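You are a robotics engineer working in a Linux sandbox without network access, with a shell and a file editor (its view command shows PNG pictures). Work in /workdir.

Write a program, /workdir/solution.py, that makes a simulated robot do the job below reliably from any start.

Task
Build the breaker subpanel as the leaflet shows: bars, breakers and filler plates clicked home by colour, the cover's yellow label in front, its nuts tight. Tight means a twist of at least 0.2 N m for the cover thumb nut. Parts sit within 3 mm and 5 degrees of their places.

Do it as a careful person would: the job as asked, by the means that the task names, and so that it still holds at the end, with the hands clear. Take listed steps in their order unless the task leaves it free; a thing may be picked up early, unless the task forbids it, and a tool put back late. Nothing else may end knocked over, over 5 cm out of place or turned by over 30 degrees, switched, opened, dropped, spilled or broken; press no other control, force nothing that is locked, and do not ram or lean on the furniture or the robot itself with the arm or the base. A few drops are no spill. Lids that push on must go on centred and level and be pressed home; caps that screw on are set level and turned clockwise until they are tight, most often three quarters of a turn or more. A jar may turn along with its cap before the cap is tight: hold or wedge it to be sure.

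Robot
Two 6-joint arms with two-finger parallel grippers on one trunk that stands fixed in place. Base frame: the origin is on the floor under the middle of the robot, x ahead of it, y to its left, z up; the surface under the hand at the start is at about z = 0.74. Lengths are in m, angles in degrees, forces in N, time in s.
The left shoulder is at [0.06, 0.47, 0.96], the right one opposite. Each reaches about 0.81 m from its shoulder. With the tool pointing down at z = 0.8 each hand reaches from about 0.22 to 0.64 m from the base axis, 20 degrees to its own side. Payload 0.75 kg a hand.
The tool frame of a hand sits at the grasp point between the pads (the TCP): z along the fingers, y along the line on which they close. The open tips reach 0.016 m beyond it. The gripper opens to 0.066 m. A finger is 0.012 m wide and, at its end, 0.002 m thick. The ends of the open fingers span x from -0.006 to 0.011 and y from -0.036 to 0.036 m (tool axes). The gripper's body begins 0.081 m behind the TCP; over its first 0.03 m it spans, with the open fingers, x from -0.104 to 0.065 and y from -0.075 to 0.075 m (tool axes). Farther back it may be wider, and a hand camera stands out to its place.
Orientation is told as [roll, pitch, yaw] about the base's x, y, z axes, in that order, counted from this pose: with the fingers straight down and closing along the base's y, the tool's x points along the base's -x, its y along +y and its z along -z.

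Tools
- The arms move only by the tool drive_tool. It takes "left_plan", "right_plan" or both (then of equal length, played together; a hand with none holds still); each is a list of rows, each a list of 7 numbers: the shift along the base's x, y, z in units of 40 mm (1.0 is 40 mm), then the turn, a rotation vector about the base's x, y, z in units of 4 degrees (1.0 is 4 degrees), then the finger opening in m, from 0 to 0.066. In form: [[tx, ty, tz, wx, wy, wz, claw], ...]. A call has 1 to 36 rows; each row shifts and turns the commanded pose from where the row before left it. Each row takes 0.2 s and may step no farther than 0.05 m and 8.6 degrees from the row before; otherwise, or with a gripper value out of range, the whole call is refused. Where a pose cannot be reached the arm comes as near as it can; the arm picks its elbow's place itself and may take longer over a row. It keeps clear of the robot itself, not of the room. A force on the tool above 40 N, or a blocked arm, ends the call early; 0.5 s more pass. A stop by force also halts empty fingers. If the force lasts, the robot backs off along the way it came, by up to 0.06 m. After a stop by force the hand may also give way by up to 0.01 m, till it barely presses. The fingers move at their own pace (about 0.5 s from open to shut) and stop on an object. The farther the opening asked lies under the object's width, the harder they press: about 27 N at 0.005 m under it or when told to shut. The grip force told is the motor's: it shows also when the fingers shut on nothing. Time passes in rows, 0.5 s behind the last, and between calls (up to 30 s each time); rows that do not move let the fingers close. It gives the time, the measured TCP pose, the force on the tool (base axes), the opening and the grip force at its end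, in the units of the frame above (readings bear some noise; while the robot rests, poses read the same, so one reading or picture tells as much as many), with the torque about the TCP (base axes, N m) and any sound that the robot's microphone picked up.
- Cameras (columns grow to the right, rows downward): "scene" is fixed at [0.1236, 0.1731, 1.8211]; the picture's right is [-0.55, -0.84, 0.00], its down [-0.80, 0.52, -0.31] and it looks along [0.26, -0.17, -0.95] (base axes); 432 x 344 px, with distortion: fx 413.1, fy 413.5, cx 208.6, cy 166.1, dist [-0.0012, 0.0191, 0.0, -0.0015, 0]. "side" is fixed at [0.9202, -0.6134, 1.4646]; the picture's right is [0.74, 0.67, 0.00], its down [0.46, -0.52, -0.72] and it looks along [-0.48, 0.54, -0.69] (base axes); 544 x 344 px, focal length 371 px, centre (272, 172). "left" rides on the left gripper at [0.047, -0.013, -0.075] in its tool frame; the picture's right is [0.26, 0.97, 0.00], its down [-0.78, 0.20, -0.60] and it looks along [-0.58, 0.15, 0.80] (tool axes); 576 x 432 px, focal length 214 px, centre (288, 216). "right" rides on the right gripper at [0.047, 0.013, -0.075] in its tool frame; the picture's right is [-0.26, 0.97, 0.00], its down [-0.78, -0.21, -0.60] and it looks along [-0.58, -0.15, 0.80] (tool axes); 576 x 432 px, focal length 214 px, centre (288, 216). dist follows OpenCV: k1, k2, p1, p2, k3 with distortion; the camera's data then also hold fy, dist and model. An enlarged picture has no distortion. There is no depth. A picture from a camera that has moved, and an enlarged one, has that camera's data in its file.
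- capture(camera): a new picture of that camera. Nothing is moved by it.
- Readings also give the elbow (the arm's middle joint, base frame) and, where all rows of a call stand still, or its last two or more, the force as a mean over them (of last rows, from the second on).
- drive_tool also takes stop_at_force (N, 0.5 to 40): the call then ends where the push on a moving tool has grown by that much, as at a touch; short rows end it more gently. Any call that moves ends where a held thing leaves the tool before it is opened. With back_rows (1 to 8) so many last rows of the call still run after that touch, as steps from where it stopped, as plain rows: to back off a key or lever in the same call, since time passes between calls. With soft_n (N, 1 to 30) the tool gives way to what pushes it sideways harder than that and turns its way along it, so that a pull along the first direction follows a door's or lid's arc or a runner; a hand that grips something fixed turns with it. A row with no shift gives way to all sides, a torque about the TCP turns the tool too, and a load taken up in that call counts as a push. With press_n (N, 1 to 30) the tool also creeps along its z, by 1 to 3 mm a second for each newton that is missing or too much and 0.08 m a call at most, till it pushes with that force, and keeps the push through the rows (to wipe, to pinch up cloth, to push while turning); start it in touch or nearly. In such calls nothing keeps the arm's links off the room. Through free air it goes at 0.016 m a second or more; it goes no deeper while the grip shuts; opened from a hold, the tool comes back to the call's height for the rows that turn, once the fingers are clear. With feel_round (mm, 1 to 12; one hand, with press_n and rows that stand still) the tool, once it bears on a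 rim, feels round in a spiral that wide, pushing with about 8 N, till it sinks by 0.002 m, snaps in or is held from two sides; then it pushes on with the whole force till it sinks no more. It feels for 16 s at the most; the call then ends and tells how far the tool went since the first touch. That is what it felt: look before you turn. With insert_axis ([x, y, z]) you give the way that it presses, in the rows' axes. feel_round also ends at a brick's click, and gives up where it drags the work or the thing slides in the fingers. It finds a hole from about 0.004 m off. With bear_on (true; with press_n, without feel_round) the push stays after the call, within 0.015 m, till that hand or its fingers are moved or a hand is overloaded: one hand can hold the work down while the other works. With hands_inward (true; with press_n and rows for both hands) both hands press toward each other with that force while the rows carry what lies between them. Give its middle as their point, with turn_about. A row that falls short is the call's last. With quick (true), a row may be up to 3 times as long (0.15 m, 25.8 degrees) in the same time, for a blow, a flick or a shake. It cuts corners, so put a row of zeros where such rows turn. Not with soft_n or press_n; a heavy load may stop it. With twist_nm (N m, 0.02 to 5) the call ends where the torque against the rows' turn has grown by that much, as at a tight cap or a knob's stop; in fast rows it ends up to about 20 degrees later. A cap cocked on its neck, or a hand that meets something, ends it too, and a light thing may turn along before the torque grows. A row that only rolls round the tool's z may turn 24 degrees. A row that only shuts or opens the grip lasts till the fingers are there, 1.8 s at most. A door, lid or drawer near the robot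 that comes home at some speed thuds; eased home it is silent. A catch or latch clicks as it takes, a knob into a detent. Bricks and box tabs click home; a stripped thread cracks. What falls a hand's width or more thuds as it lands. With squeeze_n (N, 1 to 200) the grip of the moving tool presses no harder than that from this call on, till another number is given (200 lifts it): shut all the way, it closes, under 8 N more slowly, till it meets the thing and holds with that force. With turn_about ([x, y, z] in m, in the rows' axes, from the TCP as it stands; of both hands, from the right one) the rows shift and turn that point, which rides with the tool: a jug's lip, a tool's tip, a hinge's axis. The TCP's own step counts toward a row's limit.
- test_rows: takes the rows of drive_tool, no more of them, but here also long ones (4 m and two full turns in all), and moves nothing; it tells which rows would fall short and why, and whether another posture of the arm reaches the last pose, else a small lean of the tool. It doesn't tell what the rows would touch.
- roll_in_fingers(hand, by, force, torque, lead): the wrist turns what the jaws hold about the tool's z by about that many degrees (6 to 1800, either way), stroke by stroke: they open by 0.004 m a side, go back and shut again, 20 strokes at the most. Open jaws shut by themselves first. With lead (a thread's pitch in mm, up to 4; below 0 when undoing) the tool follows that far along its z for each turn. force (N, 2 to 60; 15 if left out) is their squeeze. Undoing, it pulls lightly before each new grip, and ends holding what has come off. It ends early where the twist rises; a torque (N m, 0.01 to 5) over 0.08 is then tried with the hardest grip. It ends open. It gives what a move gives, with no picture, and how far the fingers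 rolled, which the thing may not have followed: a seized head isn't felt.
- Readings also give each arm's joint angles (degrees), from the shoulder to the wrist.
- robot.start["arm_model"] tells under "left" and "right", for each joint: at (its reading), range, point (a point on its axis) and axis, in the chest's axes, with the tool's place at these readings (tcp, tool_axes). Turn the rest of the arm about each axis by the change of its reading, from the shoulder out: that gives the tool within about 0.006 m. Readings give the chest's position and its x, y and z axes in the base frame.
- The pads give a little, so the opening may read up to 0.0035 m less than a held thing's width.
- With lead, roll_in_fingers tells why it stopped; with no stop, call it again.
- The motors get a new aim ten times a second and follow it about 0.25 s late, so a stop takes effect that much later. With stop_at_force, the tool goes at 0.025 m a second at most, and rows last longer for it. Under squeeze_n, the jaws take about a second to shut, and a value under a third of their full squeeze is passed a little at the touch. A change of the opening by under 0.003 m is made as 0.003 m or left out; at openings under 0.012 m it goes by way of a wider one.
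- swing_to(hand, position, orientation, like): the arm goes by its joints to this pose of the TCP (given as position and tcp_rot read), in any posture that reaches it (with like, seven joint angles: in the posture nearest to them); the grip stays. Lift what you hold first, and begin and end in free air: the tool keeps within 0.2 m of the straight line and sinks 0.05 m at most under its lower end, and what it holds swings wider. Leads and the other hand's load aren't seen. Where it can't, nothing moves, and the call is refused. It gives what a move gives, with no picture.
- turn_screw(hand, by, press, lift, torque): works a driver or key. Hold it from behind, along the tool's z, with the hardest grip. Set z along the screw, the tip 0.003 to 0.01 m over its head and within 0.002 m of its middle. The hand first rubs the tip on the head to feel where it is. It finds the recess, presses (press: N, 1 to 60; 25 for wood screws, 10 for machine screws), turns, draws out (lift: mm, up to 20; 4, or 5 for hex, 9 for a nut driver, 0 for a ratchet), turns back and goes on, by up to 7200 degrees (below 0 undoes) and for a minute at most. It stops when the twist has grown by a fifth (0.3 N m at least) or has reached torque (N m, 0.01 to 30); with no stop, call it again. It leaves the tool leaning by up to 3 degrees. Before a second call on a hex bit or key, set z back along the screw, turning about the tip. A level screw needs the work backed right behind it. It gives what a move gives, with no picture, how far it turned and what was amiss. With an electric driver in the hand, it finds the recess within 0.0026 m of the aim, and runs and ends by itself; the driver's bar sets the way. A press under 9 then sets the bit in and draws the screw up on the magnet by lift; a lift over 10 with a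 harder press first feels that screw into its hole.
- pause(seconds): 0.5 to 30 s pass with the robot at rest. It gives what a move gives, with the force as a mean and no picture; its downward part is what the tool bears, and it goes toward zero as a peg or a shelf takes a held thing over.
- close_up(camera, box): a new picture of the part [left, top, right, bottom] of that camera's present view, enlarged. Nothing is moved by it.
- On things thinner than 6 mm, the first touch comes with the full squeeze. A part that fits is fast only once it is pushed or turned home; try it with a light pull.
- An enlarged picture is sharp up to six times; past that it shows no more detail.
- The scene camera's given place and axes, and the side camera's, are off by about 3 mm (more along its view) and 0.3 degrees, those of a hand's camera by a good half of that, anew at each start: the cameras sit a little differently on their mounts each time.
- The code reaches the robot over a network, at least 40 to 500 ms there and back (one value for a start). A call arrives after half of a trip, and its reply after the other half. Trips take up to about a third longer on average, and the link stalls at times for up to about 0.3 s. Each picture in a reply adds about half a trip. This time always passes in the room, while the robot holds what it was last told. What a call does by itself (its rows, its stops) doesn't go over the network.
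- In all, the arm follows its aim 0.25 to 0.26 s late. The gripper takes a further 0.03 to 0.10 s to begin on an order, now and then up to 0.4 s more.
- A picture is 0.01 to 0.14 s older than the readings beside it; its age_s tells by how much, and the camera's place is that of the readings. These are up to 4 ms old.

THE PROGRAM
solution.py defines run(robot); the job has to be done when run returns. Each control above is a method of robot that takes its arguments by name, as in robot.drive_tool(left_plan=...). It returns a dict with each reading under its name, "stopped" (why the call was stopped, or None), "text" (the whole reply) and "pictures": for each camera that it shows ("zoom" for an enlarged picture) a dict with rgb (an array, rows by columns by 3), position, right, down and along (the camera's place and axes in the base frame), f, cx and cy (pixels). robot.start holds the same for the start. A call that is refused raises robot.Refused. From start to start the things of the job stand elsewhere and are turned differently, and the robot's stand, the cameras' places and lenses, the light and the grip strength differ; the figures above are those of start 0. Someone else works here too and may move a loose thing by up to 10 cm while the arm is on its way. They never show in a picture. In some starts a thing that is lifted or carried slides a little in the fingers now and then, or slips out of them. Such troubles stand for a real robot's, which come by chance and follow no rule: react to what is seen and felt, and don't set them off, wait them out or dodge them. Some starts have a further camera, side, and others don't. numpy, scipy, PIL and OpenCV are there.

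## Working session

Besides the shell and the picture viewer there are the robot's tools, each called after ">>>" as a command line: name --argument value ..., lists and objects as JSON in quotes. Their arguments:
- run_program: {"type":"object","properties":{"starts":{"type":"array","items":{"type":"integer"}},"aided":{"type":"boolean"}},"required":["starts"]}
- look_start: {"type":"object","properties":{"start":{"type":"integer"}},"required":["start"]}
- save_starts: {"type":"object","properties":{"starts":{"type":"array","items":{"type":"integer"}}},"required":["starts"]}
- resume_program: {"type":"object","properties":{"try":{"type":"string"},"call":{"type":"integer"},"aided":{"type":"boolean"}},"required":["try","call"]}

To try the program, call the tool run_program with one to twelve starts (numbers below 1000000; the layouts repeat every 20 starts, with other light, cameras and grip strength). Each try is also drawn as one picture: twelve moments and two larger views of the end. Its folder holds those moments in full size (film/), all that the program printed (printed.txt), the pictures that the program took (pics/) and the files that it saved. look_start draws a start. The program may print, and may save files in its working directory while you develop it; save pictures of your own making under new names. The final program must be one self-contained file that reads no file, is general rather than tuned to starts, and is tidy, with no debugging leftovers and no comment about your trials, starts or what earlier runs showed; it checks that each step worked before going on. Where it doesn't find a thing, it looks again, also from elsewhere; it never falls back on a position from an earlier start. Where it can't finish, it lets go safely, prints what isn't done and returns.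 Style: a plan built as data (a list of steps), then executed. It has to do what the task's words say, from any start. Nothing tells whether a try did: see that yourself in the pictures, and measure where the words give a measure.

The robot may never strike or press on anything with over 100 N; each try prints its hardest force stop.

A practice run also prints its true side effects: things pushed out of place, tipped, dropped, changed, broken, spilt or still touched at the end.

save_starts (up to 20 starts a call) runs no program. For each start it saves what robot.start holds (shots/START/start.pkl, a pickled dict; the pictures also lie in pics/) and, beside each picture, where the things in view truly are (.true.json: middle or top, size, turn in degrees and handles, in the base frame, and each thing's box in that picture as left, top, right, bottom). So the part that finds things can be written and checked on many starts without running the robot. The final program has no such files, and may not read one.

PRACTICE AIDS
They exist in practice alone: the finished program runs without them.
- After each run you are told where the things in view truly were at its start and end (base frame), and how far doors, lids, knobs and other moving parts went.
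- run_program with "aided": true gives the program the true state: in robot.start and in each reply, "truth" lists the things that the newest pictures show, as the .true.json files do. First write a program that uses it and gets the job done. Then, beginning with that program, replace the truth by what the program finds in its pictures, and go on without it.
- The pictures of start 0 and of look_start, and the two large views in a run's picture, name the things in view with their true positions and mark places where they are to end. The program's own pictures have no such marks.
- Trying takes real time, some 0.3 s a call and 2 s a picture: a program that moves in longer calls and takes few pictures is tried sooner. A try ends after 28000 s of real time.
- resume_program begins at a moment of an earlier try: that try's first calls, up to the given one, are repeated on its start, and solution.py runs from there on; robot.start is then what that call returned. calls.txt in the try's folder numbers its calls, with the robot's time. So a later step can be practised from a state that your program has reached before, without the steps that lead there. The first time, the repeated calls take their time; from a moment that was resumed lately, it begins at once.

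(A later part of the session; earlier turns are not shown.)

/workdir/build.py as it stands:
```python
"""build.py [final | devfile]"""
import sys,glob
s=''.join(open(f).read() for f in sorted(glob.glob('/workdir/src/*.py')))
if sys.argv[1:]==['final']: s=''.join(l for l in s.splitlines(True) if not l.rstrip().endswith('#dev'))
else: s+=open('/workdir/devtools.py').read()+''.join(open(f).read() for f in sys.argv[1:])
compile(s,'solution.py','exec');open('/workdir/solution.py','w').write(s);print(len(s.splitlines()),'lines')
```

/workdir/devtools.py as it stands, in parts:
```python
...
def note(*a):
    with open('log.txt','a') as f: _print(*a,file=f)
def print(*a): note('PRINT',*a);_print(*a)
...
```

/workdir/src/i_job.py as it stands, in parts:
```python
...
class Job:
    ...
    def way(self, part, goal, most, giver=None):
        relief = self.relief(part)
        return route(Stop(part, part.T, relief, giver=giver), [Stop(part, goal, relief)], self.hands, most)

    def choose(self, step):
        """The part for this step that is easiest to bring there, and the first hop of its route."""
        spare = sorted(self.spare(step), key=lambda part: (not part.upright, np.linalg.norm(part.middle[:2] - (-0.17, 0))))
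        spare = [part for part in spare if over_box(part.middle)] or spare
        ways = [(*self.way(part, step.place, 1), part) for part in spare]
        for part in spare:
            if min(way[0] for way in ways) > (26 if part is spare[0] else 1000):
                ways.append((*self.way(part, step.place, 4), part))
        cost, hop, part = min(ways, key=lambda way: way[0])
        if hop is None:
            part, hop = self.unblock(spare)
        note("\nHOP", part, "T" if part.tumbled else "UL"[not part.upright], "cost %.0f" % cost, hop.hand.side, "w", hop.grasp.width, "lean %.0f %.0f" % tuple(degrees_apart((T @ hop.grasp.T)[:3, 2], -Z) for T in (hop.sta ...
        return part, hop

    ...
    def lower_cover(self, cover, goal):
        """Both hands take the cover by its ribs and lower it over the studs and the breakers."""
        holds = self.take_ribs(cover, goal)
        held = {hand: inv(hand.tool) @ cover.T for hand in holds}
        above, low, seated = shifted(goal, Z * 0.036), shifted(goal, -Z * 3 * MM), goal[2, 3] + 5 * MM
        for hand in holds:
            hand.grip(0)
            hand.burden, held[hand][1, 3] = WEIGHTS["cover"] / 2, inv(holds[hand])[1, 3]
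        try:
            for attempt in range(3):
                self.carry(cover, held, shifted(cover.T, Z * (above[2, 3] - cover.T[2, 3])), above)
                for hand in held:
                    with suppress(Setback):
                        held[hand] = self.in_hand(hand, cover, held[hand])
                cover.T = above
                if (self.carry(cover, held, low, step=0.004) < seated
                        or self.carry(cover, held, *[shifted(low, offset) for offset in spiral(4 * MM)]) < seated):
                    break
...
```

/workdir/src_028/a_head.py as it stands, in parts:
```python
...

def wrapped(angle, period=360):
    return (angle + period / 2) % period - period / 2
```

```bash
cd /workdir; cat src/e_models.py src/f_survey.py | grep -v "#dev$"
```

```text
# ---------------------------------------------------------------- the kit (mm; the origin is on the board, under the box's middle)

WOOD, BOARD, PINE = (175, 150, 100), (105, 95, 70), (160, 120, 70)
STEEL, SILVER, BRASS, COPPER = (145, 160, 180), (200, 200, 200), (175, 145, 60), (185, 105, 55)
TIN, BLACK, SLATE = (170, 156, 145), (50, 50, 54), (62, 64, 70)
COLOURS = {"white": (205, 215, 220), "green": (55, 145, 80), "red": (205, 55, 55), "blue": (60, 100, 190),
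           "yellow": (225, 200, 50), "orange": (215, 105, 35), "steel": STEEL, "silver": (190, 205, 225)}
BOTH = (-1, 1)
PITCH, ROW, PAN, RIM, SHEET = 26.22, 43.0, 11.0, 53.0, 2.0
HOLDER, HOLDER_FLOOR, STUD, STUD_TOP, RIB = 121.0, 25.0, (89.0, 134.0), 69.4, 125.0


def roofed(xs, ys, zs, rise, inset, colour):
    (x0, x1), (y0, y1) = sorted(xs), sorted(ys)
    rings = [[(x0 + i, y0 + i, z), (x1 - i, y0 + i, z), (x1 - i, y1 - i, z), (x0 + i, y1 - i, z)]
             for i, z in ((0, zs[1]), (inset, zs[1] + rise))]
    return [block(xs, ys, zs, colour), Solid(*rings, colour, trusted=False)]


def box_model():
    solids = [block((-102, 102), (-147, 147), (0, 4), (70, 82, 95), trusted=False),
              block((-91, 91), (-96.5, 96.5), (4, PAN), SLATE),
              *roofed((-5.3, 5.3), (-96.5, 96.5), (PAN, 19), 3, 3.5, SLATE)]
    for s in BOTH:
        tint, y = COLOURS["white" if s > 0 else "green"], s * HOLDER
        solids += [block((s * 105, s * 102), (-150, 150), (0, RIM), STEEL),
                   block((-105, 105), (s * 150, s * 147), (0, RIM), STEEL),
                   block(around(s * ROW, 14), (-88, 88), (PAN, PAN + 0.3), COPPER),
                   block((-62, 62), around(y, 21.8), (4, HOLDER_FLOOR), tint),
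                   *roofed((s * 80.9, s * 91), (-96.5, 96.5), (PAN, 16.8), 2.5, 3.5, SLATE)]
        solids += [block(around(s * ROW, 28), around(k * PITCH, 2), (PAN, 20), (130, 70, 40)) for k in range(-3, 4)]
        for t in BOTH:
            solids += [block((s * 76, s * 104), (t * 121, t * 149), (RIM - 3, RIM), STEEL),
                       disc((s * STUD[0], t * STUD[1]), 2.2, (RIM, STUD_TOP), SILVER, sides=8),
                       block((-50, 50), (y + t * 6.6, y + t * 10.9), (HOLDER_FLOOR, 28.3), tint),
                       block((t * 55.6, t * 62), around(y, 21.8), (HOLDER_FLOOR, 28.3), tint)]
    return solids


def breaker_model(colour):
    poles = (-0.5, 0.5) if colour == "yellow" else (0,)
    more = PITCH * (len(poles) - 1)
    width, digits = around(0, 24.6 + more), 100 if more else 235
    return [block((-36.8, 36.8), width, (0, 39.7), BLACK), block((-21.7, 21.7), width, (39.7, 57.6), BLACK),
            block((-3.9, 3.9), around(0, 11.9 + more), (57.6, 68.2), COLOURS[colour]),
            block((-20.15, 20.15), around(0, 21.4 + more), (57.6, 57.85), COLOURS[colour]),
            *[block(around(s * 12.5, 9), around(0, 14), (57.85, 57.9), np.add(COLOURS[colour], digits) / 2, trusted=False)
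              for s in BOTH],
            block((-25.3, 25.3), around(0, 24.9 + more), (15.6, 33.9), (255, 255, 255)),
            *[disc((s * 29.55, p * PITCH), 3.5, (39.7, 40), SILVER, sides=8) for s in BOTH for p in poles]]


def bar_model(colour):
    terminals = (np.arange(8) - 3.5) * 12.58
    return [block((-55, 55), (-6, 6), (0, 16), BRASS if colour == "green" else TIN),
            block((-50, 50), (-6.25, 6.25), (9.5, 16.4), COLOURS[colour]),
            *[disc((x, 0), 3.3, (16.4, 18), (158, 155, 153), sides=8) for x in terminals],
            *[disc((x, 5), 2.1, (-6.1, 6.1), (25, 25, 25), axis=1, sides=8) for x in terminals]]


def cover_model(colour):
    sheet, paint = (0, SHEET), (SHEET, SHEET + 0.1)
    solids = [block((-19.6, 19.6), (-92.6, 92.6), sheet, STEEL), block((-11, 11), (-75, 75), paint, (235, 235, 235)),
              block((-97, -75), (-65, 65), paint, COLOURS["yellow"])]
    for s in BOTH:
        solids += [block((s * 66.5, s * 105), (-92.6, 92.6), sheet, STEEL),
                   block((-105, 105), (s * 92.6, s * 150), sheet, STEEL),
                   block((-39.5, 39.5), around(s * RIB, 11.7), (SHEET, 18.6), STEEL),
                   *[disc((t * STUD[0], s * STUD[1]), 4.1, paint, BLACK, sides=8) for t in BOTH]]
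    return solids


def filler_model(colour):
    tint = COLOURS[colour]
    return [block((-22.5, 22.5), (-12.2, 12.2), (0, 5), tint), block((-28, 28), (-12.5, 12.5), (5, 7), tint),
            block((-15.7, 15.7), (-5.9, 5.9), (7, 27.5), tint)]


def nut_model(colour):
    return [disc((0, 0), 12.58, (4, 14), COLOURS[colour]), disc((0, 0), 7, (0, 4), COLOURS[colour]),
            disc((0, 0), 3, (14, 14.1), BLACK, sides=8)]


MODELS = {"bar": bar_model, "breaker": breaker_model, "main": breaker_model, "cover": cover_model,
          "nut": nut_model, "filler": filler_model}
BOARD_SPAN, BOARD_THICK, BATTEN = np.array([(-212, 122), (-470, 400)]), 12.0, 12.0
BOX = box_model()
BENCH = [block(*BOARD_SPAN, (-BOARD_THICK, 0), BOARD, trusted=False),
         block((-260, 600), (-800, 800), (-40, -BOARD_THICK), WOOD, trusted=False),
         *[block(xs, ys, (0, BATTEN), PINE, trusted=False) for xs, ys in (
             ((-22, -12), (-447, -219)), ((47, 57), (-447, -219)), ((-97, -67), (-406, -396)), ((-97, -67), (-268, -258)),
             ((-120, -105), (-40, 40)), ((105, 120), (-40, 40)), ((-40, 40), (-165, -150)), ((-40, 40), (150, 165)))]]


class Part:
    """A part of the kit and where it was last seen: `home` if it is fitted, `tumbled` if it isn't flat on the bench."""

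    def __init__(self, kind, colour, T, tumbled=False):
        self.kind, self.colour, self.T, self.tumbled, self.home = kind, colour, T, tumbled, False

    def __str__(self):
        return f"{self.colour} {self.kind}"

    @property
    def solids(self):
        return model(self.kind, self.colour)

    @property
    def corners(self):
        return np.vstack([solid.corners for solid in self.solids])

    @property
    def middle(self):
        return apply(self.T, (self.corners.min(0) + self.corners.max(0)) / 2)

    @property
    def upright(self):
        return self.T[2, 2] > 0.9


def solids_of(parts):
    return [pair for part in parts for pair in placed(part.solids, part.T)]


@cache
def model(kind, colour):
    return MODELS[kind](colour)


def rests(kind, colour):
    """The ways in which a part can lie on the board, each with the turn after which it looks the same again."""
    if kind == "cover":
        return [(pose(Z * BATTEN * MM), 360)]
    if kind == "nut":
        return [(np.eye(4), 10)]
    if kind == "filler":
        return [(np.eye(4), 180)]
    return [(np.eye(4), 180), (pose(Z * model(kind, colour)[0].corners[:, 1].max(), turn(X, 90)), 360)]


@cache
def symmetries(kind):
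    return [pose(axes=turn(Z, angle)) for angle in range(0, 360, {"cover": 360, "nut": 15}.get(kind, 180))]


def aspects(kind):
    """Orientations that show a part from all its sides."""
    return [pose(axes=turn(X, tilt) @ turn(Z, yaw)) for tilt in np.arange(0, 100 if kind == "cover" else 181, 22.5)
            for yaw in np.arange(0, 360 / len(symmetries(kind)), 22.6 / max(np.sin(np.radians(tilt)), 0.01))]


def ground(place):
    """The height of what carries a loose part here: the board, or the table beside it."""
    on_board = ((place[:2] > BOARD_SPAN[:, 0] * MM) & (place[:2] < BOARD_SPAN[:, 1] * MM)).all()
    return 0.0 if on_board else -BOARD_THICK * MM


TIP = np.array([3.0, 0.0, 15.5]) * MM


def finger_model(width):
    sections = [(15.5, -2.5, 8.5, 0, 2.5), (-35, -16, 21, 2.5, 20), (-57, -21, 33, 3, 23), (-81, -15, 30, 3, 24)]
    rings = [[[(x, s * (width / 2 + y), z) for x, y in ((x0, y0), (x1, y0), (x1, y1), (x0, y1))]
              for z, x0, x1, y0, y1 in sections] for s in BOTH]
    return [Solid(a, b, BLACK, trusted=False) for finger in rings for a, b in zip(finger, finger[1:])]


# ---------------------------------------------------------------- finding things with the fixed camera

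def top_view(views, xs, ys, z):
    """What the views show on a level, as an array over these x and y."""
    points = np.stack(np.broadcast_arrays(xs[:, None], ys[None], z), -1)
    image, best = np.full(points.shape, 100, np.float32), np.zeros(points.shape[:2])
    for view in views:
        pixels = view.project(points)
        margin = np.minimum(pixels, view.size - pixels).min(-1)
        better = margin > best
        image[better], best[better] = view.colours(pixels)[better], margin[better]
    return image


def features(colours):
    """Two channels of hue, in which board, table and shadows are nearly alike, and one of brightness."""
    r, g, b = np.moveaxis(np.log(np.asarray(colours, np.float32) + 15), -1, 0)
    return np.stack([r - g, b - (r + g) / 2, 0.5 * np.maximum(np.maximum(r, g), b)], -1)


def correlation(image, template, mask):
    """Normalised correlation, with a mask for each channel. Flat stretches of the image score low."""
    def sums(values, kernel):
        return cv2.matchTemplate(np.ascontiguousarray(values), np.ascontiguousarray(kernel), cv2.TM_CCORR)
    area = mask.sum((0, 1))
    template = template - (template * mask).sum((0, 1)) / area
    own_spread = ((template ** 2 + 1e-4) * mask).sum()
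    spread = sums(image ** 2, mask) - sum(sums(image[..., c], mask[..., c]) ** 2 / area[c] for c in range(3))
    return sums(image, template * mask) / np.sqrt(own_spread * (np.maximum(spread, 0) + 0.1 * own_spread))


def masks(body, ring):
    """Hue counts on a body and round it, brightness on the body alone."""
    body = body.astype(np.float32)
    wider = cv2.dilate(body, np.ones((2 * ring + 1,) * 2))
    return np.dstack([wider, wider, body])


def likenesses(views, solids, rest, period, span, count, level=None, layer=0.02):
    """The poses, with a score for each, at which the views look most like this body's top layer seen from above."""
    corners = apply(rest, np.vstack([solid.corners for solid in solids]))
    grain = np.clip(np.ptp(corners, axis=0).max() / 65, 2 * MM, 5 * MM)
    middle = (corners.min(0) + corners.max(0)) / 2 * [1, 1, 0]
    half = int(np.linalg.norm((corners - middle)[:, :2], axis=1).max() / grain) + 4
    steps = np.arange(-half, half + 1) * grain
    grid = np.stack(np.broadcast_arrays(steps[:, None], steps[None], -10.0), -1)
    depth, colour, _ = cast(middle + 10 * Z, grid.reshape(-1, 3), placed(solids, rest))
    height = 10 - 10 * depth
    colour[~np.isfinite(depth)] = BOARD
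    if level is None:
        level = np.median(height[colour.max(1) > 140])
    sheets = [cv2.GaussianBlur(features(colour).reshape(grid.shape), (0, 0), 0.8),
              masks((height > level - layer).reshape(grid.shape[:2]), 2)]
    xs, ys = [np.arange(low - half * grain, high + half * grain, grain) for low, high in span]
    image = cv2.GaussianBlur(features(top_view(views, xs, ys, level)), (0, 0), 0.6)
    yaws = np.arange(0, period, 10 if half * grain < 0.06 else 6)
    scores = [correlation(image, *[cv2.warpAffine(sheet, cv2.getRotationMatrix2D((half, half), float(yaw), 1),
                                                  grid.shape[:2]) for sheet in sheets]) for yaw in yaws]
    best, which = np.max(scores, 0), np.argmax(scores, 0)
    peaks = np.argwhere(best == cv2.dilate(best, np.ones((9, 9))))
    return [(best[i, j], pose((xs[i + half], ys[j + half], 0), turn(Z, yaws[which[i, j]])) @ shifted(rest, -middle))
            for i, j in sorted(peaks, key=lambda peak: -best[tuple(peak)])[:count]]


def resemblance(view, part, others):
    """How well the picture agrees with the part at its pose (up to 1); not at all if it does as well without it."""
    pixels = np.clip(view.project(apply(part.T, part.corners)), 0, view.size)
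    low, high = pixels.min(0), pixels.max(0)
    step = max((high - low).max(), 10) / 50
    grid = np.stack(np.meshgrid(*[np.arange(a - 5 * step, b + 5 * step, step) for a, b in zip(low, high)]), -1)
    depth, colour = expected_colours(view, grid.reshape(-1, 2), placed(part.solids, part.T))
    behind, backdrop = expected_colours(view, grid.reshape(-1, 2), others)
    body = depth < behind
    colour[~body] = backdrop[~body]
    mask = masks(body.reshape(grid.shape[:2]), 4) * view.shows(grid)[..., None]
    if mask[..., 2].sum() < 20:
        return 0.0
    seen, *expected = [cv2.GaussianBlur(features(c).reshape(mask.shape), (0, 0), 0.8)
                       for c in (view.colours(grid), colour, backdrop)]
    with_it, without = [float(correlation(seen, template, mask)[0, 0]) for template in expected]
    return with_it * (with_it > without + 0.06)


def framing(view, points):
    """The box for a close-up that holds these points."""
    pixels = view.project(points)
    low, high = pixels.min(0), pixels.max(0)
    half = np.clip(((high - low) / view.size).max(), 1 / 6, 1) * view.size / 2
    middle = np.clip((low + high) / 2, half, view.size - half)
    return [int(v) for v in (*(middle - half), *(middle + half))]


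def region(middle, half):
    return np.asarray(middle) + np.array([(i, j, k) for i in BOTH for j in BOTH for k in BOTH]) * half


class Overview:
    """The fixed camera, with its place told by the box: `base` takes the robot's base frame to the box's."""

    def __init__(self, robot, camera):
        self.robot, self.camera = robot, camera
        self.correction = self.base = pose(-Z * (TABLE + BOARD_THICK * MM))

    def whole(self):
        return View(self.robot.capture(camera=self.camera)["pictures"][self.camera], self.correction)

    def close_up(self, points):
        box = framing(View(self.robot.start["pictures"][self.camera], self.correction), points)
        return View(self.robot.close_up(camera=self.camera, box=box)["pictures"]["zoom"], self.correction)

    def find_box(self):
        for _, T in likenesses([self.whole()], BOX, np.eye(4), 360, [(0.25, 0.8), (-0.4, 0.4)], 3, 0.025):
            view = self.close_up(apply(T, region((0, 0, 0.03), (0.13, 0.17, 0.03))))
            found = fit([view], BOX, T, freedom([8, 8, 3], [0.3, 0.3, 2.5]), placed(BENCH, T))
            found = fit([view], BOX, found.T, freedom(3, 0.3), placed(BENCH, T))
            if found.share > 0.5:
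                self.correction = inv(found.T) @ self.correction
                self.base = inv(pose(found.T[:3, 3], turn(Z, heading(found.T[:3, 0])))) @ self.base
                return True
        return False

    def follow(self, landmarks, others):
        """Makes up for the board having slid on the table, and tells how far that was."""
        view = self.close_up(region((0, 0, 0.03), (0.13, 0.17, 0.03)))
        for shift in (3, 12):
            found = fit([view], landmarks, np.eye(4), freedom([shift, shift, 0], [0, 0, shift / 5]), others)
            if found.share > 0.5:
                self.correction = inv(found.T) @ self.correction
                return np.linalg.norm(found.T[:3, 3]) + 0.2 * np.linalg.norm(rotvec(found.T))
        return 0.0

    def tiles(self):
        return [self.close_up(region((x, y, 0.03), (0.11, 0.13, 0.03)))
                for y in np.linspace(-0.46, 0.38, 5) for x in (-0.16, 0.05)]


TABLE = 0.74
SEARCHED, NEAR, CLEAR = [(-0.275, 0.17), (-0.59, 0.51)], 0.08, 1.1
FLAT, ANY_WAY = freedom([3, 3, 0], [0, 0, 4]), freedom([3, 3, 4], 8)


def tint_of(views, part, others):
    """How much the coloured faces of a breaker look like each colour, as far as they can be seen."""
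    points = apply(part.T, np.vstack([region((0, 0, 0.063), (0.002, 0.004, 0.003)),
                                      region((0, 0, 0.0577), (0.016, 0.009, 0))]))
    seen = []
    for view in views:
        pixels = view.project(points)
        _, colour, _ = cast(view.eye, view.rays(pixels), placed(part.solids, part.T) + others)
        shown = view.shows(pixels, 2) & (colour == COLOURS[part.colour]).all(1)
        seen += list(view.colours(pixels)[shown])
    hue = np.log(np.reshape(seen, (-1, 3)) + 15)
    hue = (hue - hue.mean(1, keepdims=True)).sum(0) / (len(seen) + 2)
    return {name: hue @ unit(np.log(tint) - np.log(tint).mean()) for name, tint in COLOURS.items()}


def over_box(place):
    return (np.abs(place[:2]) < (0.11, 0.155)).all()


def overlapping(a, b):
    return np.linalg.norm(a.middle - b.middle) < 0.015 or any(
        solid.holds(apply(inv(p.T), q.middle), 4 * MM) for p, q in ((a, b), (b, a)) for solid in p.solids)


def nearest(views, part):
    """The views that show a part best."""
    views = sorted(views, key=lambda view: np.linalg.norm(view.project(part.middle) - view.size / 2))
    return views[:4 if part.kind == "cover" else 1]


def merit(views, part, scenery, free):
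    """Fits a part to the views, and tells how well they bear it out."""
    found = fit(nearest(views, part), part.solids, part.T, free, scenery, part.middle, 4, 1000 if part.tumbled else 400)
    part.T = found.T
    return resemblance(nearest(views, part)[0], part, scenery) + found.share / 2


def still_there(views, part, parts):
    scenery = placed(BOX + BENCH, np.eye(4)) + solids_of(other for other in parts if other is not part)
    return merit(views, part, scenery, FLAT) > 0.95


def flat_sightings(views, kind, colour, count):
    """Where the views look like this part, standing or lying on the bench."""
    parts = [Part(kind, colour, T) for rest, period in rests(kind, colour)
             for score, T in likenesses(views, model(kind, colour), rest, period, SEARCHED, count) if score > 0.4]
    return [Part(kind, colour, shifted(part.T, Z * ground(part.middle))) for part in parts if not over_box(part.middle)]


def tumbled_sightings(views, kind, colour, place, known, relief):
    """Where the views look like this part near a place, any way up and resting on whatever is there."""
    eye, place = views[0].eye, np.append(place[:2], 0.03)
    frame = pose(place, Rotation.align_vectors([eye - place], [Z])[0].as_matrix())
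    squared = [copy(view) for view in views]
    for view in squared:
        view.frame = inv(frame) @ view.frame
    centred = pose(-Part(kind, colour, np.eye(4)).middle)
    found = [sighting for aspect in aspects(kind) for sighting in likenesses(
        squared, model(kind, colour), aspect @ centred, 360, [(-NEAR, NEAR)] * 2, 4, 0.0, 1.0)]
    parts = []
    for _, T in sorted(found, key=lambda sighting: -sighting[0]):
        part = Part(kind, colour, frame @ T, True)
        ray = unit(part.middle - eye)
        if (len(parts) < 24 and sum(np.linalg.norm(np.cross(other.middle - eye, ray)) < 0.012 for other in parts) < 6
                and all(np.linalg.norm(np.cross(other.middle - eye, ray)) > 0.008 for other in known)):
            points = part.middle + (apply(part.T, part.corners) - part.middle) * [0.75, 0.75, 1]
            clear = [d for d in np.arange(-0.15, 0.1, MM) if relief.room(points + d * ray) > 0]
            parts += [Part(kind, colour, shifted(part.T, d * ray), True) for d in clear[-1:]]
    return parts


def accept(views, sightings, wanted, known, refuted, least):
    """Takes the best sightings of wanted kinds, the clear ones first: they may explain or partly hide the others."""
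    parts = []

    def welcome(part):
        room = sum(kind == part.kind for kind, _ in wanted) > sum(other.kind == part.kind for other in parts)
        return room and not any(overlapping(part, other) for other in known + parts)

    def score(part):
        doubts = sum(other.kind == part.kind and np.linalg.norm(other.middle - part.middle) < 0.015
                     and degrees_apart(other.T[:3, 2], part.T[:3, 2]) < 30 for other in refuted)
        scenery = placed(BOX + BENCH, np.eye(4)) + solids_of(known + parts)
        return merit(views, part, scenery, ANY_WAY if part.tumbled else FLAT) - 0.1 * (doubts + part.tumbled)

    while True:
        scores, before = {part: score(part) for part in filter(welcome, sightings)}, len(parts)
        sightings = sorted((part for part in scores if scores[part] > 0.5), key=lambda part: -scores[part])
        for part in sightings:
            needed = CLEAR if len(parts) > before else least
            if scores[part] > needed and welcome(part) and score(part) > needed:
                parts.append(part)
        if len(parts) == before:
            return parts


def lacking(wanted, parts):
    return list((Counter(wanted) - Counter((part.kind, part.colour) for part in parts)).elements())


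def tell_colours(views, parts, wanted, known):
    """Shares out the wanted colours among the breakers by the tint of their toggles."""
    breakers, colours = [part for part in parts if part.kind == "breaker"], [c for k, c in wanted if k == "breaker"]
    scenery = placed(BOX + BENCH, np.eye(4)) + solids_of(known)
    tints = [tint_of(views, part, scenery + solids_of(p for p in parts if p is not part)) for part in breakers]
    if breakers:
        for i, j in zip(*linear_sum_assignment([[-tint[colour] for colour in colours] for tint in tints])):
            breakers[i].colour = colours[j]
    return parts


def survey(views, kit, known, refuted, places, base):
    """Finds the kit's parts that aren't known: flat on the bench, or tumbled near the (kind, place) pairs given."""
    wanted = lacking(kit, known)
    sightings = [part for sort in sorted(set(wanted)) for part in flat_sightings(views, *sort, 4 + kit.count(sort))]
    clear = tell_colours(views, accept(views, sightings, wanted, known, refuted, CLEAR), wanted, known)
    relief = Relief(known + clear, base)
    for kind, colour in sorted(set(lacking(wanted, clear))):
        for place in (place for sought, place in places if sought == kind):
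            sightings += tumbled_sightings(views, kind, colour, place, known + clear, relief)
    others = accept(views, sightings, lacking(wanted, clear), known + clear, refuted, 0.85)
    return tell_colours(views, clear + others, wanted, known)
```

```bash
cd /workdir; cat src/h_plan.py | grep -v "#dev$"
```

```text
# ---------------------------------------------------------------- grasps, and routes from one grasp to the next

REACH, FULL_REACH, CARRY = 0.596, 0.603, 0.092
HOP_COST, SQUEEZED_IN = 9.0, 20.0
LEANS, TILTS = (-50, -40, -25, -10, 0, 10, 20, 30, 35, 40, 45, 50, 55, 60), (-20, -12, 12, 20)


@cache
def gripper_points(opening):
    """Points on the gripper in the tool's frame: on the fingers' ends, and on the rest."""
    def shell(corners, steps):
        low, high = corners.reshape(2, 4, 3)
        rings = low + np.linspace(0, 1, steps[0])[:, None, None] * (high - low)
        shares = np.linspace(0, 1, steps[1], endpoint=False)[:, None, None, None]
        return (rings + shares * (np.roll(rings, -1, 1) - rings)).reshape(-1, 3)
    fingers = np.vstack([shell(solid.corners, (11, 4) if k % 3 == 0 else (3, 4)) for k, solid in enumerate(finger_model(opening))])
    body = [block((-28, 32), (-76, 76), (-111, -81), BLACK), block((32, 66), (-28, 28), (-97, -70), BLACK),
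            block((-105, -28), (-27, 27), (-150, -100), BLACK), block((-30, 45), (-35, 35), (-215, -111), BLACK)]
    ends = fingers[:, 2] > -0.02
    return fingers[ends], np.vstack([fingers[~ends], *[shell(solid.corners, (2, 7)) for solid in body]])


class Relief:
    """The height of everything on the bench, millimetre by millimetre, widened by margins of some millimetres."""
    CORNER, SHAPE, MARGINS = np.array([-0.6, -0.8]), (1000, 1600), (0, 2, 4, 8)

    def __init__(self, parts, base):
        heights = np.full(self.SHAPE, -BOARD_THICK * MM, np.float32)
        stand = block((-300, 205), (-620, 620), (0, 835), BLACK)
        leaflet = block((190, 400), (-400, 400), (0, 260), BLACK)
        pairs = placed([*BOX, *BENCH, leaflet], np.eye(4)) + solids_of(p for p in parts if not p.tumbled) + [(stand, base)]
        for corners in sorted((apply(T, solid.corners) for solid, T in pairs), key=lambda c: c[:, 2].max()):
            cv2.fillConvexPoly(heights, cv2.convexHull(self.cells(corners)[:, ::-1].copy()), float(corners[:, 2].max()))
        for part in (part for part in parts if part.tumbled):
            cells, eye = self.cells(apply(part.T, part.corners)), part.middle * [1, 1, 0] + 10 * Z
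            cells = np.stack(np.meshgrid(*map(np.arange, cells.min(0), cells.max(0))), -1).reshape(-1, 2)
            depth = cast(eye, np.insert(cells * MM + self.CORNER, 2, 0, axis=1) - eye, placed(part.solids, part.T))[0]
            heights[tuple(cells.T)] = np.maximum(heights[tuple(cells.T)], 10 - 10 * depth)
        self.heights = {m: cv2.dilate(heights, cv2.getStructuringElement(cv2.MORPH_ELLIPSE, (2 * m + 1,) * 2))
                        for m in self.MARGINS}

    def cells(self, points):
        return np.rint((points[:, :2] - self.CORNER) / MM).astype(np.int32)

    def under(self, points, margin=0):
        return self.heights[margin][tuple(np.clip(self.cells(points), 0, np.array(self.SHAPE) - 1).T)]

    def room(self, points, margin=0):
        return (points[:, 2] - self.under(points, margin)).min()

    def crowding(self, T, opening):
        """The cost of having the gripper here: none with room to spare, infinite if it would touch something."""
        ends, rest = [apply(T, points) for points in gripper_points(opening)]
        if self.room(ends, 2) < 0.5 * MM or self.room(rest, 4) < 4 * MM:
            return np.inf
        return 1.5 * (self.room(ends, 4) < 0.5 * MM) + 1.5 * (self.room(rest, 8) < 8 * MM)


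class Grasp:
    """A tool pose in a part's frame: the tips lie `depth` past a point, closing along one axis and leaning about it.

    Next to a wall the hand may take the part with a sideways `tilt`; the part then turns square to the pads.
    """

    def __init__(self, point, closing, down, lean, depth, width, cost, spare, tilt=0):
        self.T, self.taking = [pose(np.array(point) * MM, np.stack([np.cross(closing, down), closing, down], 1)
                                    @ turn(X, angle) @ turn(Y, -lean)) @ pose(Z * depth * MM - TIP) for angle in (0, tilt)]
        self.point, self.cost, self.tilt = point, cost + abs(tilt), abs(tilt)
        self.width, self.opening, self.release = width, min(width + spare, WIDEST), width + 6


@cache
def grasps(kind):
    def family(point, closing, down, depth, width, cost=0.0, leans=LEANS, spare=13, tilts=(0,)):
        return [Grasp(point, closing, down, lean, depth, width, cost, spare, tilt) for lean in leans for tilt in tilts]

    def both_ways(point, closing, *rest, **more):
        return family(point, closing, *rest, **more) + family(point, -closing, *rest, **more)

    erecting = (-70, -60, -50, -45, -40, -30, 30, 40, 45, 50, 60, 70)
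    if kind == "breaker":
        across = [g for s in BOTH for angle, width in ((14, 13.4), (34, 14.3))
                  for g in family((0, 0, 66), turn(Z, angle * s) @ Y, -Z, 4, width, 5, LEANS[7:])]
        return (family((0, 0, 66), Y, -Z, 4, 12) + across + family((0, 0, 52.5), X, -Z, 4, 43.4, 1, erecting + (0, 15))
                + [g for s in BOTH for g in both_ways((13 * s, 3, 29), Z, -Y, 5, 57.6, 4, leans=(0, 25))])
    if kind == "main":
        return (family((0, 0, 66), Y, -Z, 4, 38.1) + family((0, 0, 52.5), X, -Z, 4, 43.4, 1, erecting + (0, 15))
                + [g for s in BOTH for g in both_ways((13 * s, 15, 29), Z, -Y, 5, 57.6, 4, leans=(0, 25))])
    if kind == "bar":
        return (family((0, 0, 10.5), Y, -Z, 1, 12.3) + [g for s in BOTH for g in family((30 * s, 0, 10.5), Y, -Z, 1, 12.3, 6, (0,), 8)]
                + [g for x in (-35, 0, 35) for g in both_ways((x, 0, 8), Z, -Y, 1, 16.3, 0, (-20, 0, 20), 9)]
                + family((0, 0, 10.5), Y, -Z, 1, 12.3, 0, (-20, 0, 20), 8, TILTS)
                + both_ways((0, 0, 8), Z, -Y, 1, 16.3, 0, (-20, 0, 20), 8, TILTS))
    if kind == "nut":
        return family((0, 0, 9), Y, -Z, 4, 25.4, leans=LEANS[4:])
    if kind == "filler":
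        return family((0, 0, 26.3), Y, -Z, 4, 11.8) + family((0, 0, 26), X, -Z, 4, 31.4, 3)
    if kind == "cover":
        return both_ways((0, 0, 1), X, -Z, 6, 39.2, spare=9)
    return family((0, 0, 12), Y, -Z, 4, 11.7)


@cache
def rescue_grasps(kind, colour):
    """All ways to pinch a block of a part by two of its faces, for parts that lie where the usual grasps fail."""
    part, found = Part(kind, colour, np.eye(4)), []
    for solid, closing in product(part.solids, np.eye(3)):
        middle, size = solid.corners.mean(0) / MM, np.ptp(solid.corners, axis=0) / MM
        if size.min() > 7 and size @ closing < WIDEST - 8:
            reach = np.maximum(size / 2 - 6, 0) * (1 - closing) * (size > 20) * (kind != "nut")
            for point, lean in product({tuple(middle + reach * way) for way in product((-1, 0, 1), repeat=3)}, range(0, 360, 15)):
                cost = np.linalg.norm(point - part.middle / MM) / 5
                ways = [Grasp(point, closing * s, np.roll(closing, 1), s * lean, 0, size @ closing, cost, 9, tilt)
                        for s in BOTH for tilt in (0, *TILTS)]
                points = apply(ways[0].T, np.vstack(gripper_points(ways[0].width + 2)))
                if not any(other.holds(points).any() for other in part.solids):
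                    found += ways
    return found


def strain(hand, T, reach=REACH):
    """How awkward a tool pose is for the arm: infinite if it can't take it."""
    stretch = hand.stretch(T)
    if stretch > reach or T[2, 2] > -0.3:
        return np.inf
    q, limits = hand.inverse(T), hand.chain.limits
    spare = np.degrees(np.minimum(q - limits[:, 0], limits[:, 1] - q)).min()
    if spare < 2.3 or q[4] < 0.3:
        return np.inf
    return np.sum(np.square([max(stretch - 0.55, 0) / 0.02, max(8 - spare, 0) / 4, degrees_apart(T[:3, 2], -Z) / 29,
                             q[3] / 1.6, q[5] / 2.5]))


def lifted(part, T, least=0.04):
    """How far a part at this pose must rise to pass over everything."""
    return Z * max(CARRY - apply(T, part.corners)[:, 2].min(), least)


class Stop:
    """A pose that a part passes on its route: on the bench, or in the air between a `giver` and the other hand."""

    def __init__(self, part, T, relief, cost=0.0, giver=None):
        self.part, self.T, self.relief, self.cost, self.giver = part, T, relief, cost, giver
        self.rise, self.middle, self.known = lifted(part, T), Part(part.kind, part.colour, T).middle, {}

    def suits(self, hand, grasp, putting):
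        """Parts go into the box held by the middle. A bar is given by one end from its side, and taken from its top."""
        if not self.giver:
            return not (putting and grasp.point[0] and over_box(self.middle))
        if putting:
            return hand is self.giver and grasp.T[1, 2] < -0.9 and abs(grasp.point[0]) > 0
        return hand is not self.giver and grasp.T[2, 2] < -0.97 and grasp.point[0] == 0

    def best(self, hand, grasp, putting):
        """The cost of holding the part here with this grasp, and the best of its equal poses for that."""
        key = hand, grasp, putting
            self.known[key] = np.inf, None
            for S in symmetries(self.part.kind) if self.suits(*key) else ():
                tool = self.T @ S @ (grasp.T if putting else grasp.taking)
                cost = strain(hand, tool)
                if cost < self.known[key][0] and strain(hand, shifted(tool, self.rise), FULL_REACH) < np.inf:
                    cost += self.cost + max(self.relief.crowding(tool, grasp.release if putting else grasp.opening),
                                            min(self.relief.crowding(tool, grasp.width + 2), SQUEEZED_IN))
                    if cost < self.known[key][0]:
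                        self.known[key] = cost, self.T @ S


# One hand takes the part at one pose and puts it at another, which is one of the equal poses of a stop.
Hop = namedtuple("Hop", "hand grasp start end stop")


def free_stops(part, relief):
    """Poses on free stretches of the board, between the arms and near the part, for setting it down on the way."""
    spots = []
    for x in (-0.19, -0.175, -0.16, -0.145, -0.12, -0.06, 0.0):
        for y in np.arange(-0.44, 0.37, 0.04):
            stops = []
            for rest, period in rests(part.kind, part.colour)[:1 if part.upright else 2]:
                corners = apply(rest, part.corners)
                low, high = corners.min(0), corners.max(0)
                foot = np.stack(np.meshgrid(*np.linspace(low, high, 9).T[:2], 0), -1).reshape(-1, 3) - (low + high) / 2
                for yaw in range(0, period, 30):
                    spot = pose((x, y, 0), turn(Z, yaw))
                    free = relief.under(apply(spot, foot), 8).max() < MM
                    if free and relief.under(apply(spot, foot * 0.6)).min() > -MM:
                        T = spot @ shifted(rest, -(low + high) / 2 * [1, 1, 0])
                        stops.append(Stop(part, T, relief, 3 * np.linalg.norm(spot[:2, 3] - part.middle[:2])))
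            if stops:
                spots.append((np.array([x, y]), stops))
    chosen = []
    for centre, count in (((-0.17, 0.0), 10), (part.middle[:2], 18)):
        for place, stops in sorted(spots, key=lambda spot: np.linalg.norm(spot[0] - centre)):
            if len(chosen) < count and all(np.linalg.norm(place - other) > 0.029 for other, _ in chosen):
                chosen.append((place, stops))
    return [stop for _, stops in chosen for stop in stops]


def meetings(part, hands, relief):
    """Poses in front of the box at which a lying bar, rolled half way up, can pass from hand to hand."""
    return [Stop(part, pose((-0.17, y, 0.11), turn(Z, facing + yaw) @ turn(X, 45)), relief, 0, giver)
            for giver, facing in zip(hands, (0, 180)) for y in (-0.08, 0, 0.08) for yaw in (-25, 0, 25)
            if part.kind == "bar" and not part.upright]


def turned(nut, yaw):
    return pose(nut.T[:3, 3], turn(Z, yaw))


def stroke(hand, nut, relief):
    """How well this hand turns the nut, with the grasp and the run of headings (clockwise) that serve best."""
    runs = [(-np.inf, None, [])]
    for grasp in grasps("nut"):
        run, last = [], None
        for yaw in np.arange(720, 0, -7.5):
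            T = turned(nut, yaw) @ grasp.T
            q = hand.inverse(T)
            able = strain(hand, T) + relief.crowding(T, grasp.opening) < np.inf
            run = run + [yaw] if able and run and np.abs(q - last).max() < 0.5 else [yaw] * int(able)
            last = q
            if len(run) > 2:
                runs.append((min(len(run) * 7.5, 240) - degrees_apart(T[:3, 2], -Z), grasp, run))
    worth, grasp, run = max(runs, key=lambda way: way[0] + len(way[2]) / 1000)
    spare = max(len(run) - 33, 0) // 2
    return worth, hand, grasp, run[spare:len(run) - spare]


def route(start, ends, hands, most, more_grasps=()):
    """The cost of the cheapest route of at most so many hops from a stop to one of the ends, and its first hop."""
    part, relief = start.part, start.relief
    options = [(hand, grasp) for hand in hands for grasp in (*grasps(part.kind), *more_grasps)]
    reached, stops, best = [(0.0, start, None)], None, (np.inf, None)
    for hops in range(1, most + 1):
        holding = []
        for hand, grasp in options:
            cost, T, first = min(((sum_ + stop.best(hand, grasp, False)[0], stop.best(hand, grasp, False)[1], first)
                                  for sum_, stop, first in reached), key=lambda way: way[0], default=(np.inf, None, None))
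            if cost < np.inf:
                holding.append((cost + HOP_COST + grasp.cost + hand.shunned[grasp], hand, grasp, T, first))
        for (cost, hand, grasp, T, first), end in product(sorted(holding, key=lambda way: way[0]), ends):
            more, there = end.best(hand, grasp, True) if cost < best[0] else (np.inf, None)
            if cost + 2 * more < best[0]:
                best = cost + 2 * more, first or Hop(hand, grasp, T, there, end)
        if hops == most or not holding or best[0] < min(way[0] for way in holding) + HOP_COST + 8:
            break
        stops, reached = stops or free_stops(part, relief) + meetings(part, hands, relief), []
        for stop in stops:
            cost, hand, grasp, T, first = min(holding, key=lambda way: way[0] + stop.best(way[1], way[2], True)[0])
            more, there = stop.best(hand, grasp, True)
            if more < np.inf:
                reached.append((cost + more, stop, first or Hop(hand, grasp, T, there, stop)))
    return best
```

```bash
cd /workdir; python3 build.py final; python3 - <<'E'
import ast,re,collections
s=open('solution.py').read();t=ast.parse(s)
words=collections.Counter(re.findall(r'[A-Za-z_]\w*',s))
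names=set()
for n in ast.walk(t):
    if isinstance(n,(ast.FunctionDef,ast.ClassDef)): names.add(n.name)
    elif isinstance(n,ast.Name) and isinstance(n.ctx,ast.Store): names.add(n.id)
    elif isinstance(n,ast.Attribute) and isinstance(n.ctx,ast.Store): names.add(n.attr)
    elif isinstance(n,ast.alias): names.add(n.asname or n.name)
    elif isinstance(n,ast.arg): names.add(n.arg)
print('once:',[n for n in names if words[n]==1])
for f in ast.walk(t):
    if isinstance(f,ast.FunctionDef):
        st={n.id for n in ast.walk(f) if isinstance(n,ast.Name) and isinstance(n.ctx,ast.Store)}|{a.arg for a in f.args.args}
        ld={n.id for n in ast.walk(f) if isinstance(n,ast.Name) and isinstance(n.ctx,ast.Load)}
        if st-ld-{'_','self'}: print(f.name,st-ld-{'_','self'})
glob={n.name for n in t.body if isinstance(n,(ast.FunctionDef,ast.ClassDef))}
import builtins
known=set(names)|set(dir(builtins))
print('undefined',{n.id for n in ast.walk(t) if isinstance(n,ast.Name)}-known)
print(max(map(len,s.splitlines())), 'note(' in s, '#dev' in s, 'open(' in s)
E
rm -rf src_031; cp -r src src_031; cp solution.py final_031.py
```

```text
1975 lines
once: ['wrapped', '__len__', '__str__', 'attempt']
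cover_model {'colour'}
choose {'cost'}
lower_cover {'attempt'}
undefined {'trouble'}
135 False False False
```

```bash
cd /workdir; python3 - <<'E'
p='src/a_head.py';s=open(p).read()
old='''

def wrapped(angle, period=360):
    return (angle + period / 2) % period - period / 2
'''
assert old in s; s=s.replace(old,''); open(p,'w').write(s)
p='src/i_job.py';s=open(p).read()
s=s.replace("for attempt in range(3):","for _ in range(3):")
s=s.replace("cost, hop, part = min(ways, key=lambda way: way[0])","_, hop, part = min(ways, key=lambda way: way[0])").replace('"cost %.0f" % cost, hop.hand.side','"cost %.0f" % _, hop.hand.side')
open(p,'w').write(s)
E
python3 build.py final; sed -n 68,84p solution.py; python3 -c "import ast;ast.parse(open('solution.py').read())"; rm -rf src_031; cp -r src src_031; cp solution.py final_031.py; md5sum solution.py
```

```text
1971 lines


def degrees_apart(a, b):
    return np.degrees(np.arccos(np.clip(unit(a) @ unit(b), -1, 1)))


def heading(v):
    return np.degrees(np.arctan2(v[1], v[0]))


# ---------------------------------------------------------------- solid models

SIDES = 16


class Solid:
    """A convex body between two polygons with as many corners (in mm). Smooth ones have no creases at their sides."""
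b2fcb8276e172cecf5bb81e599fc72f5  solution.py
```

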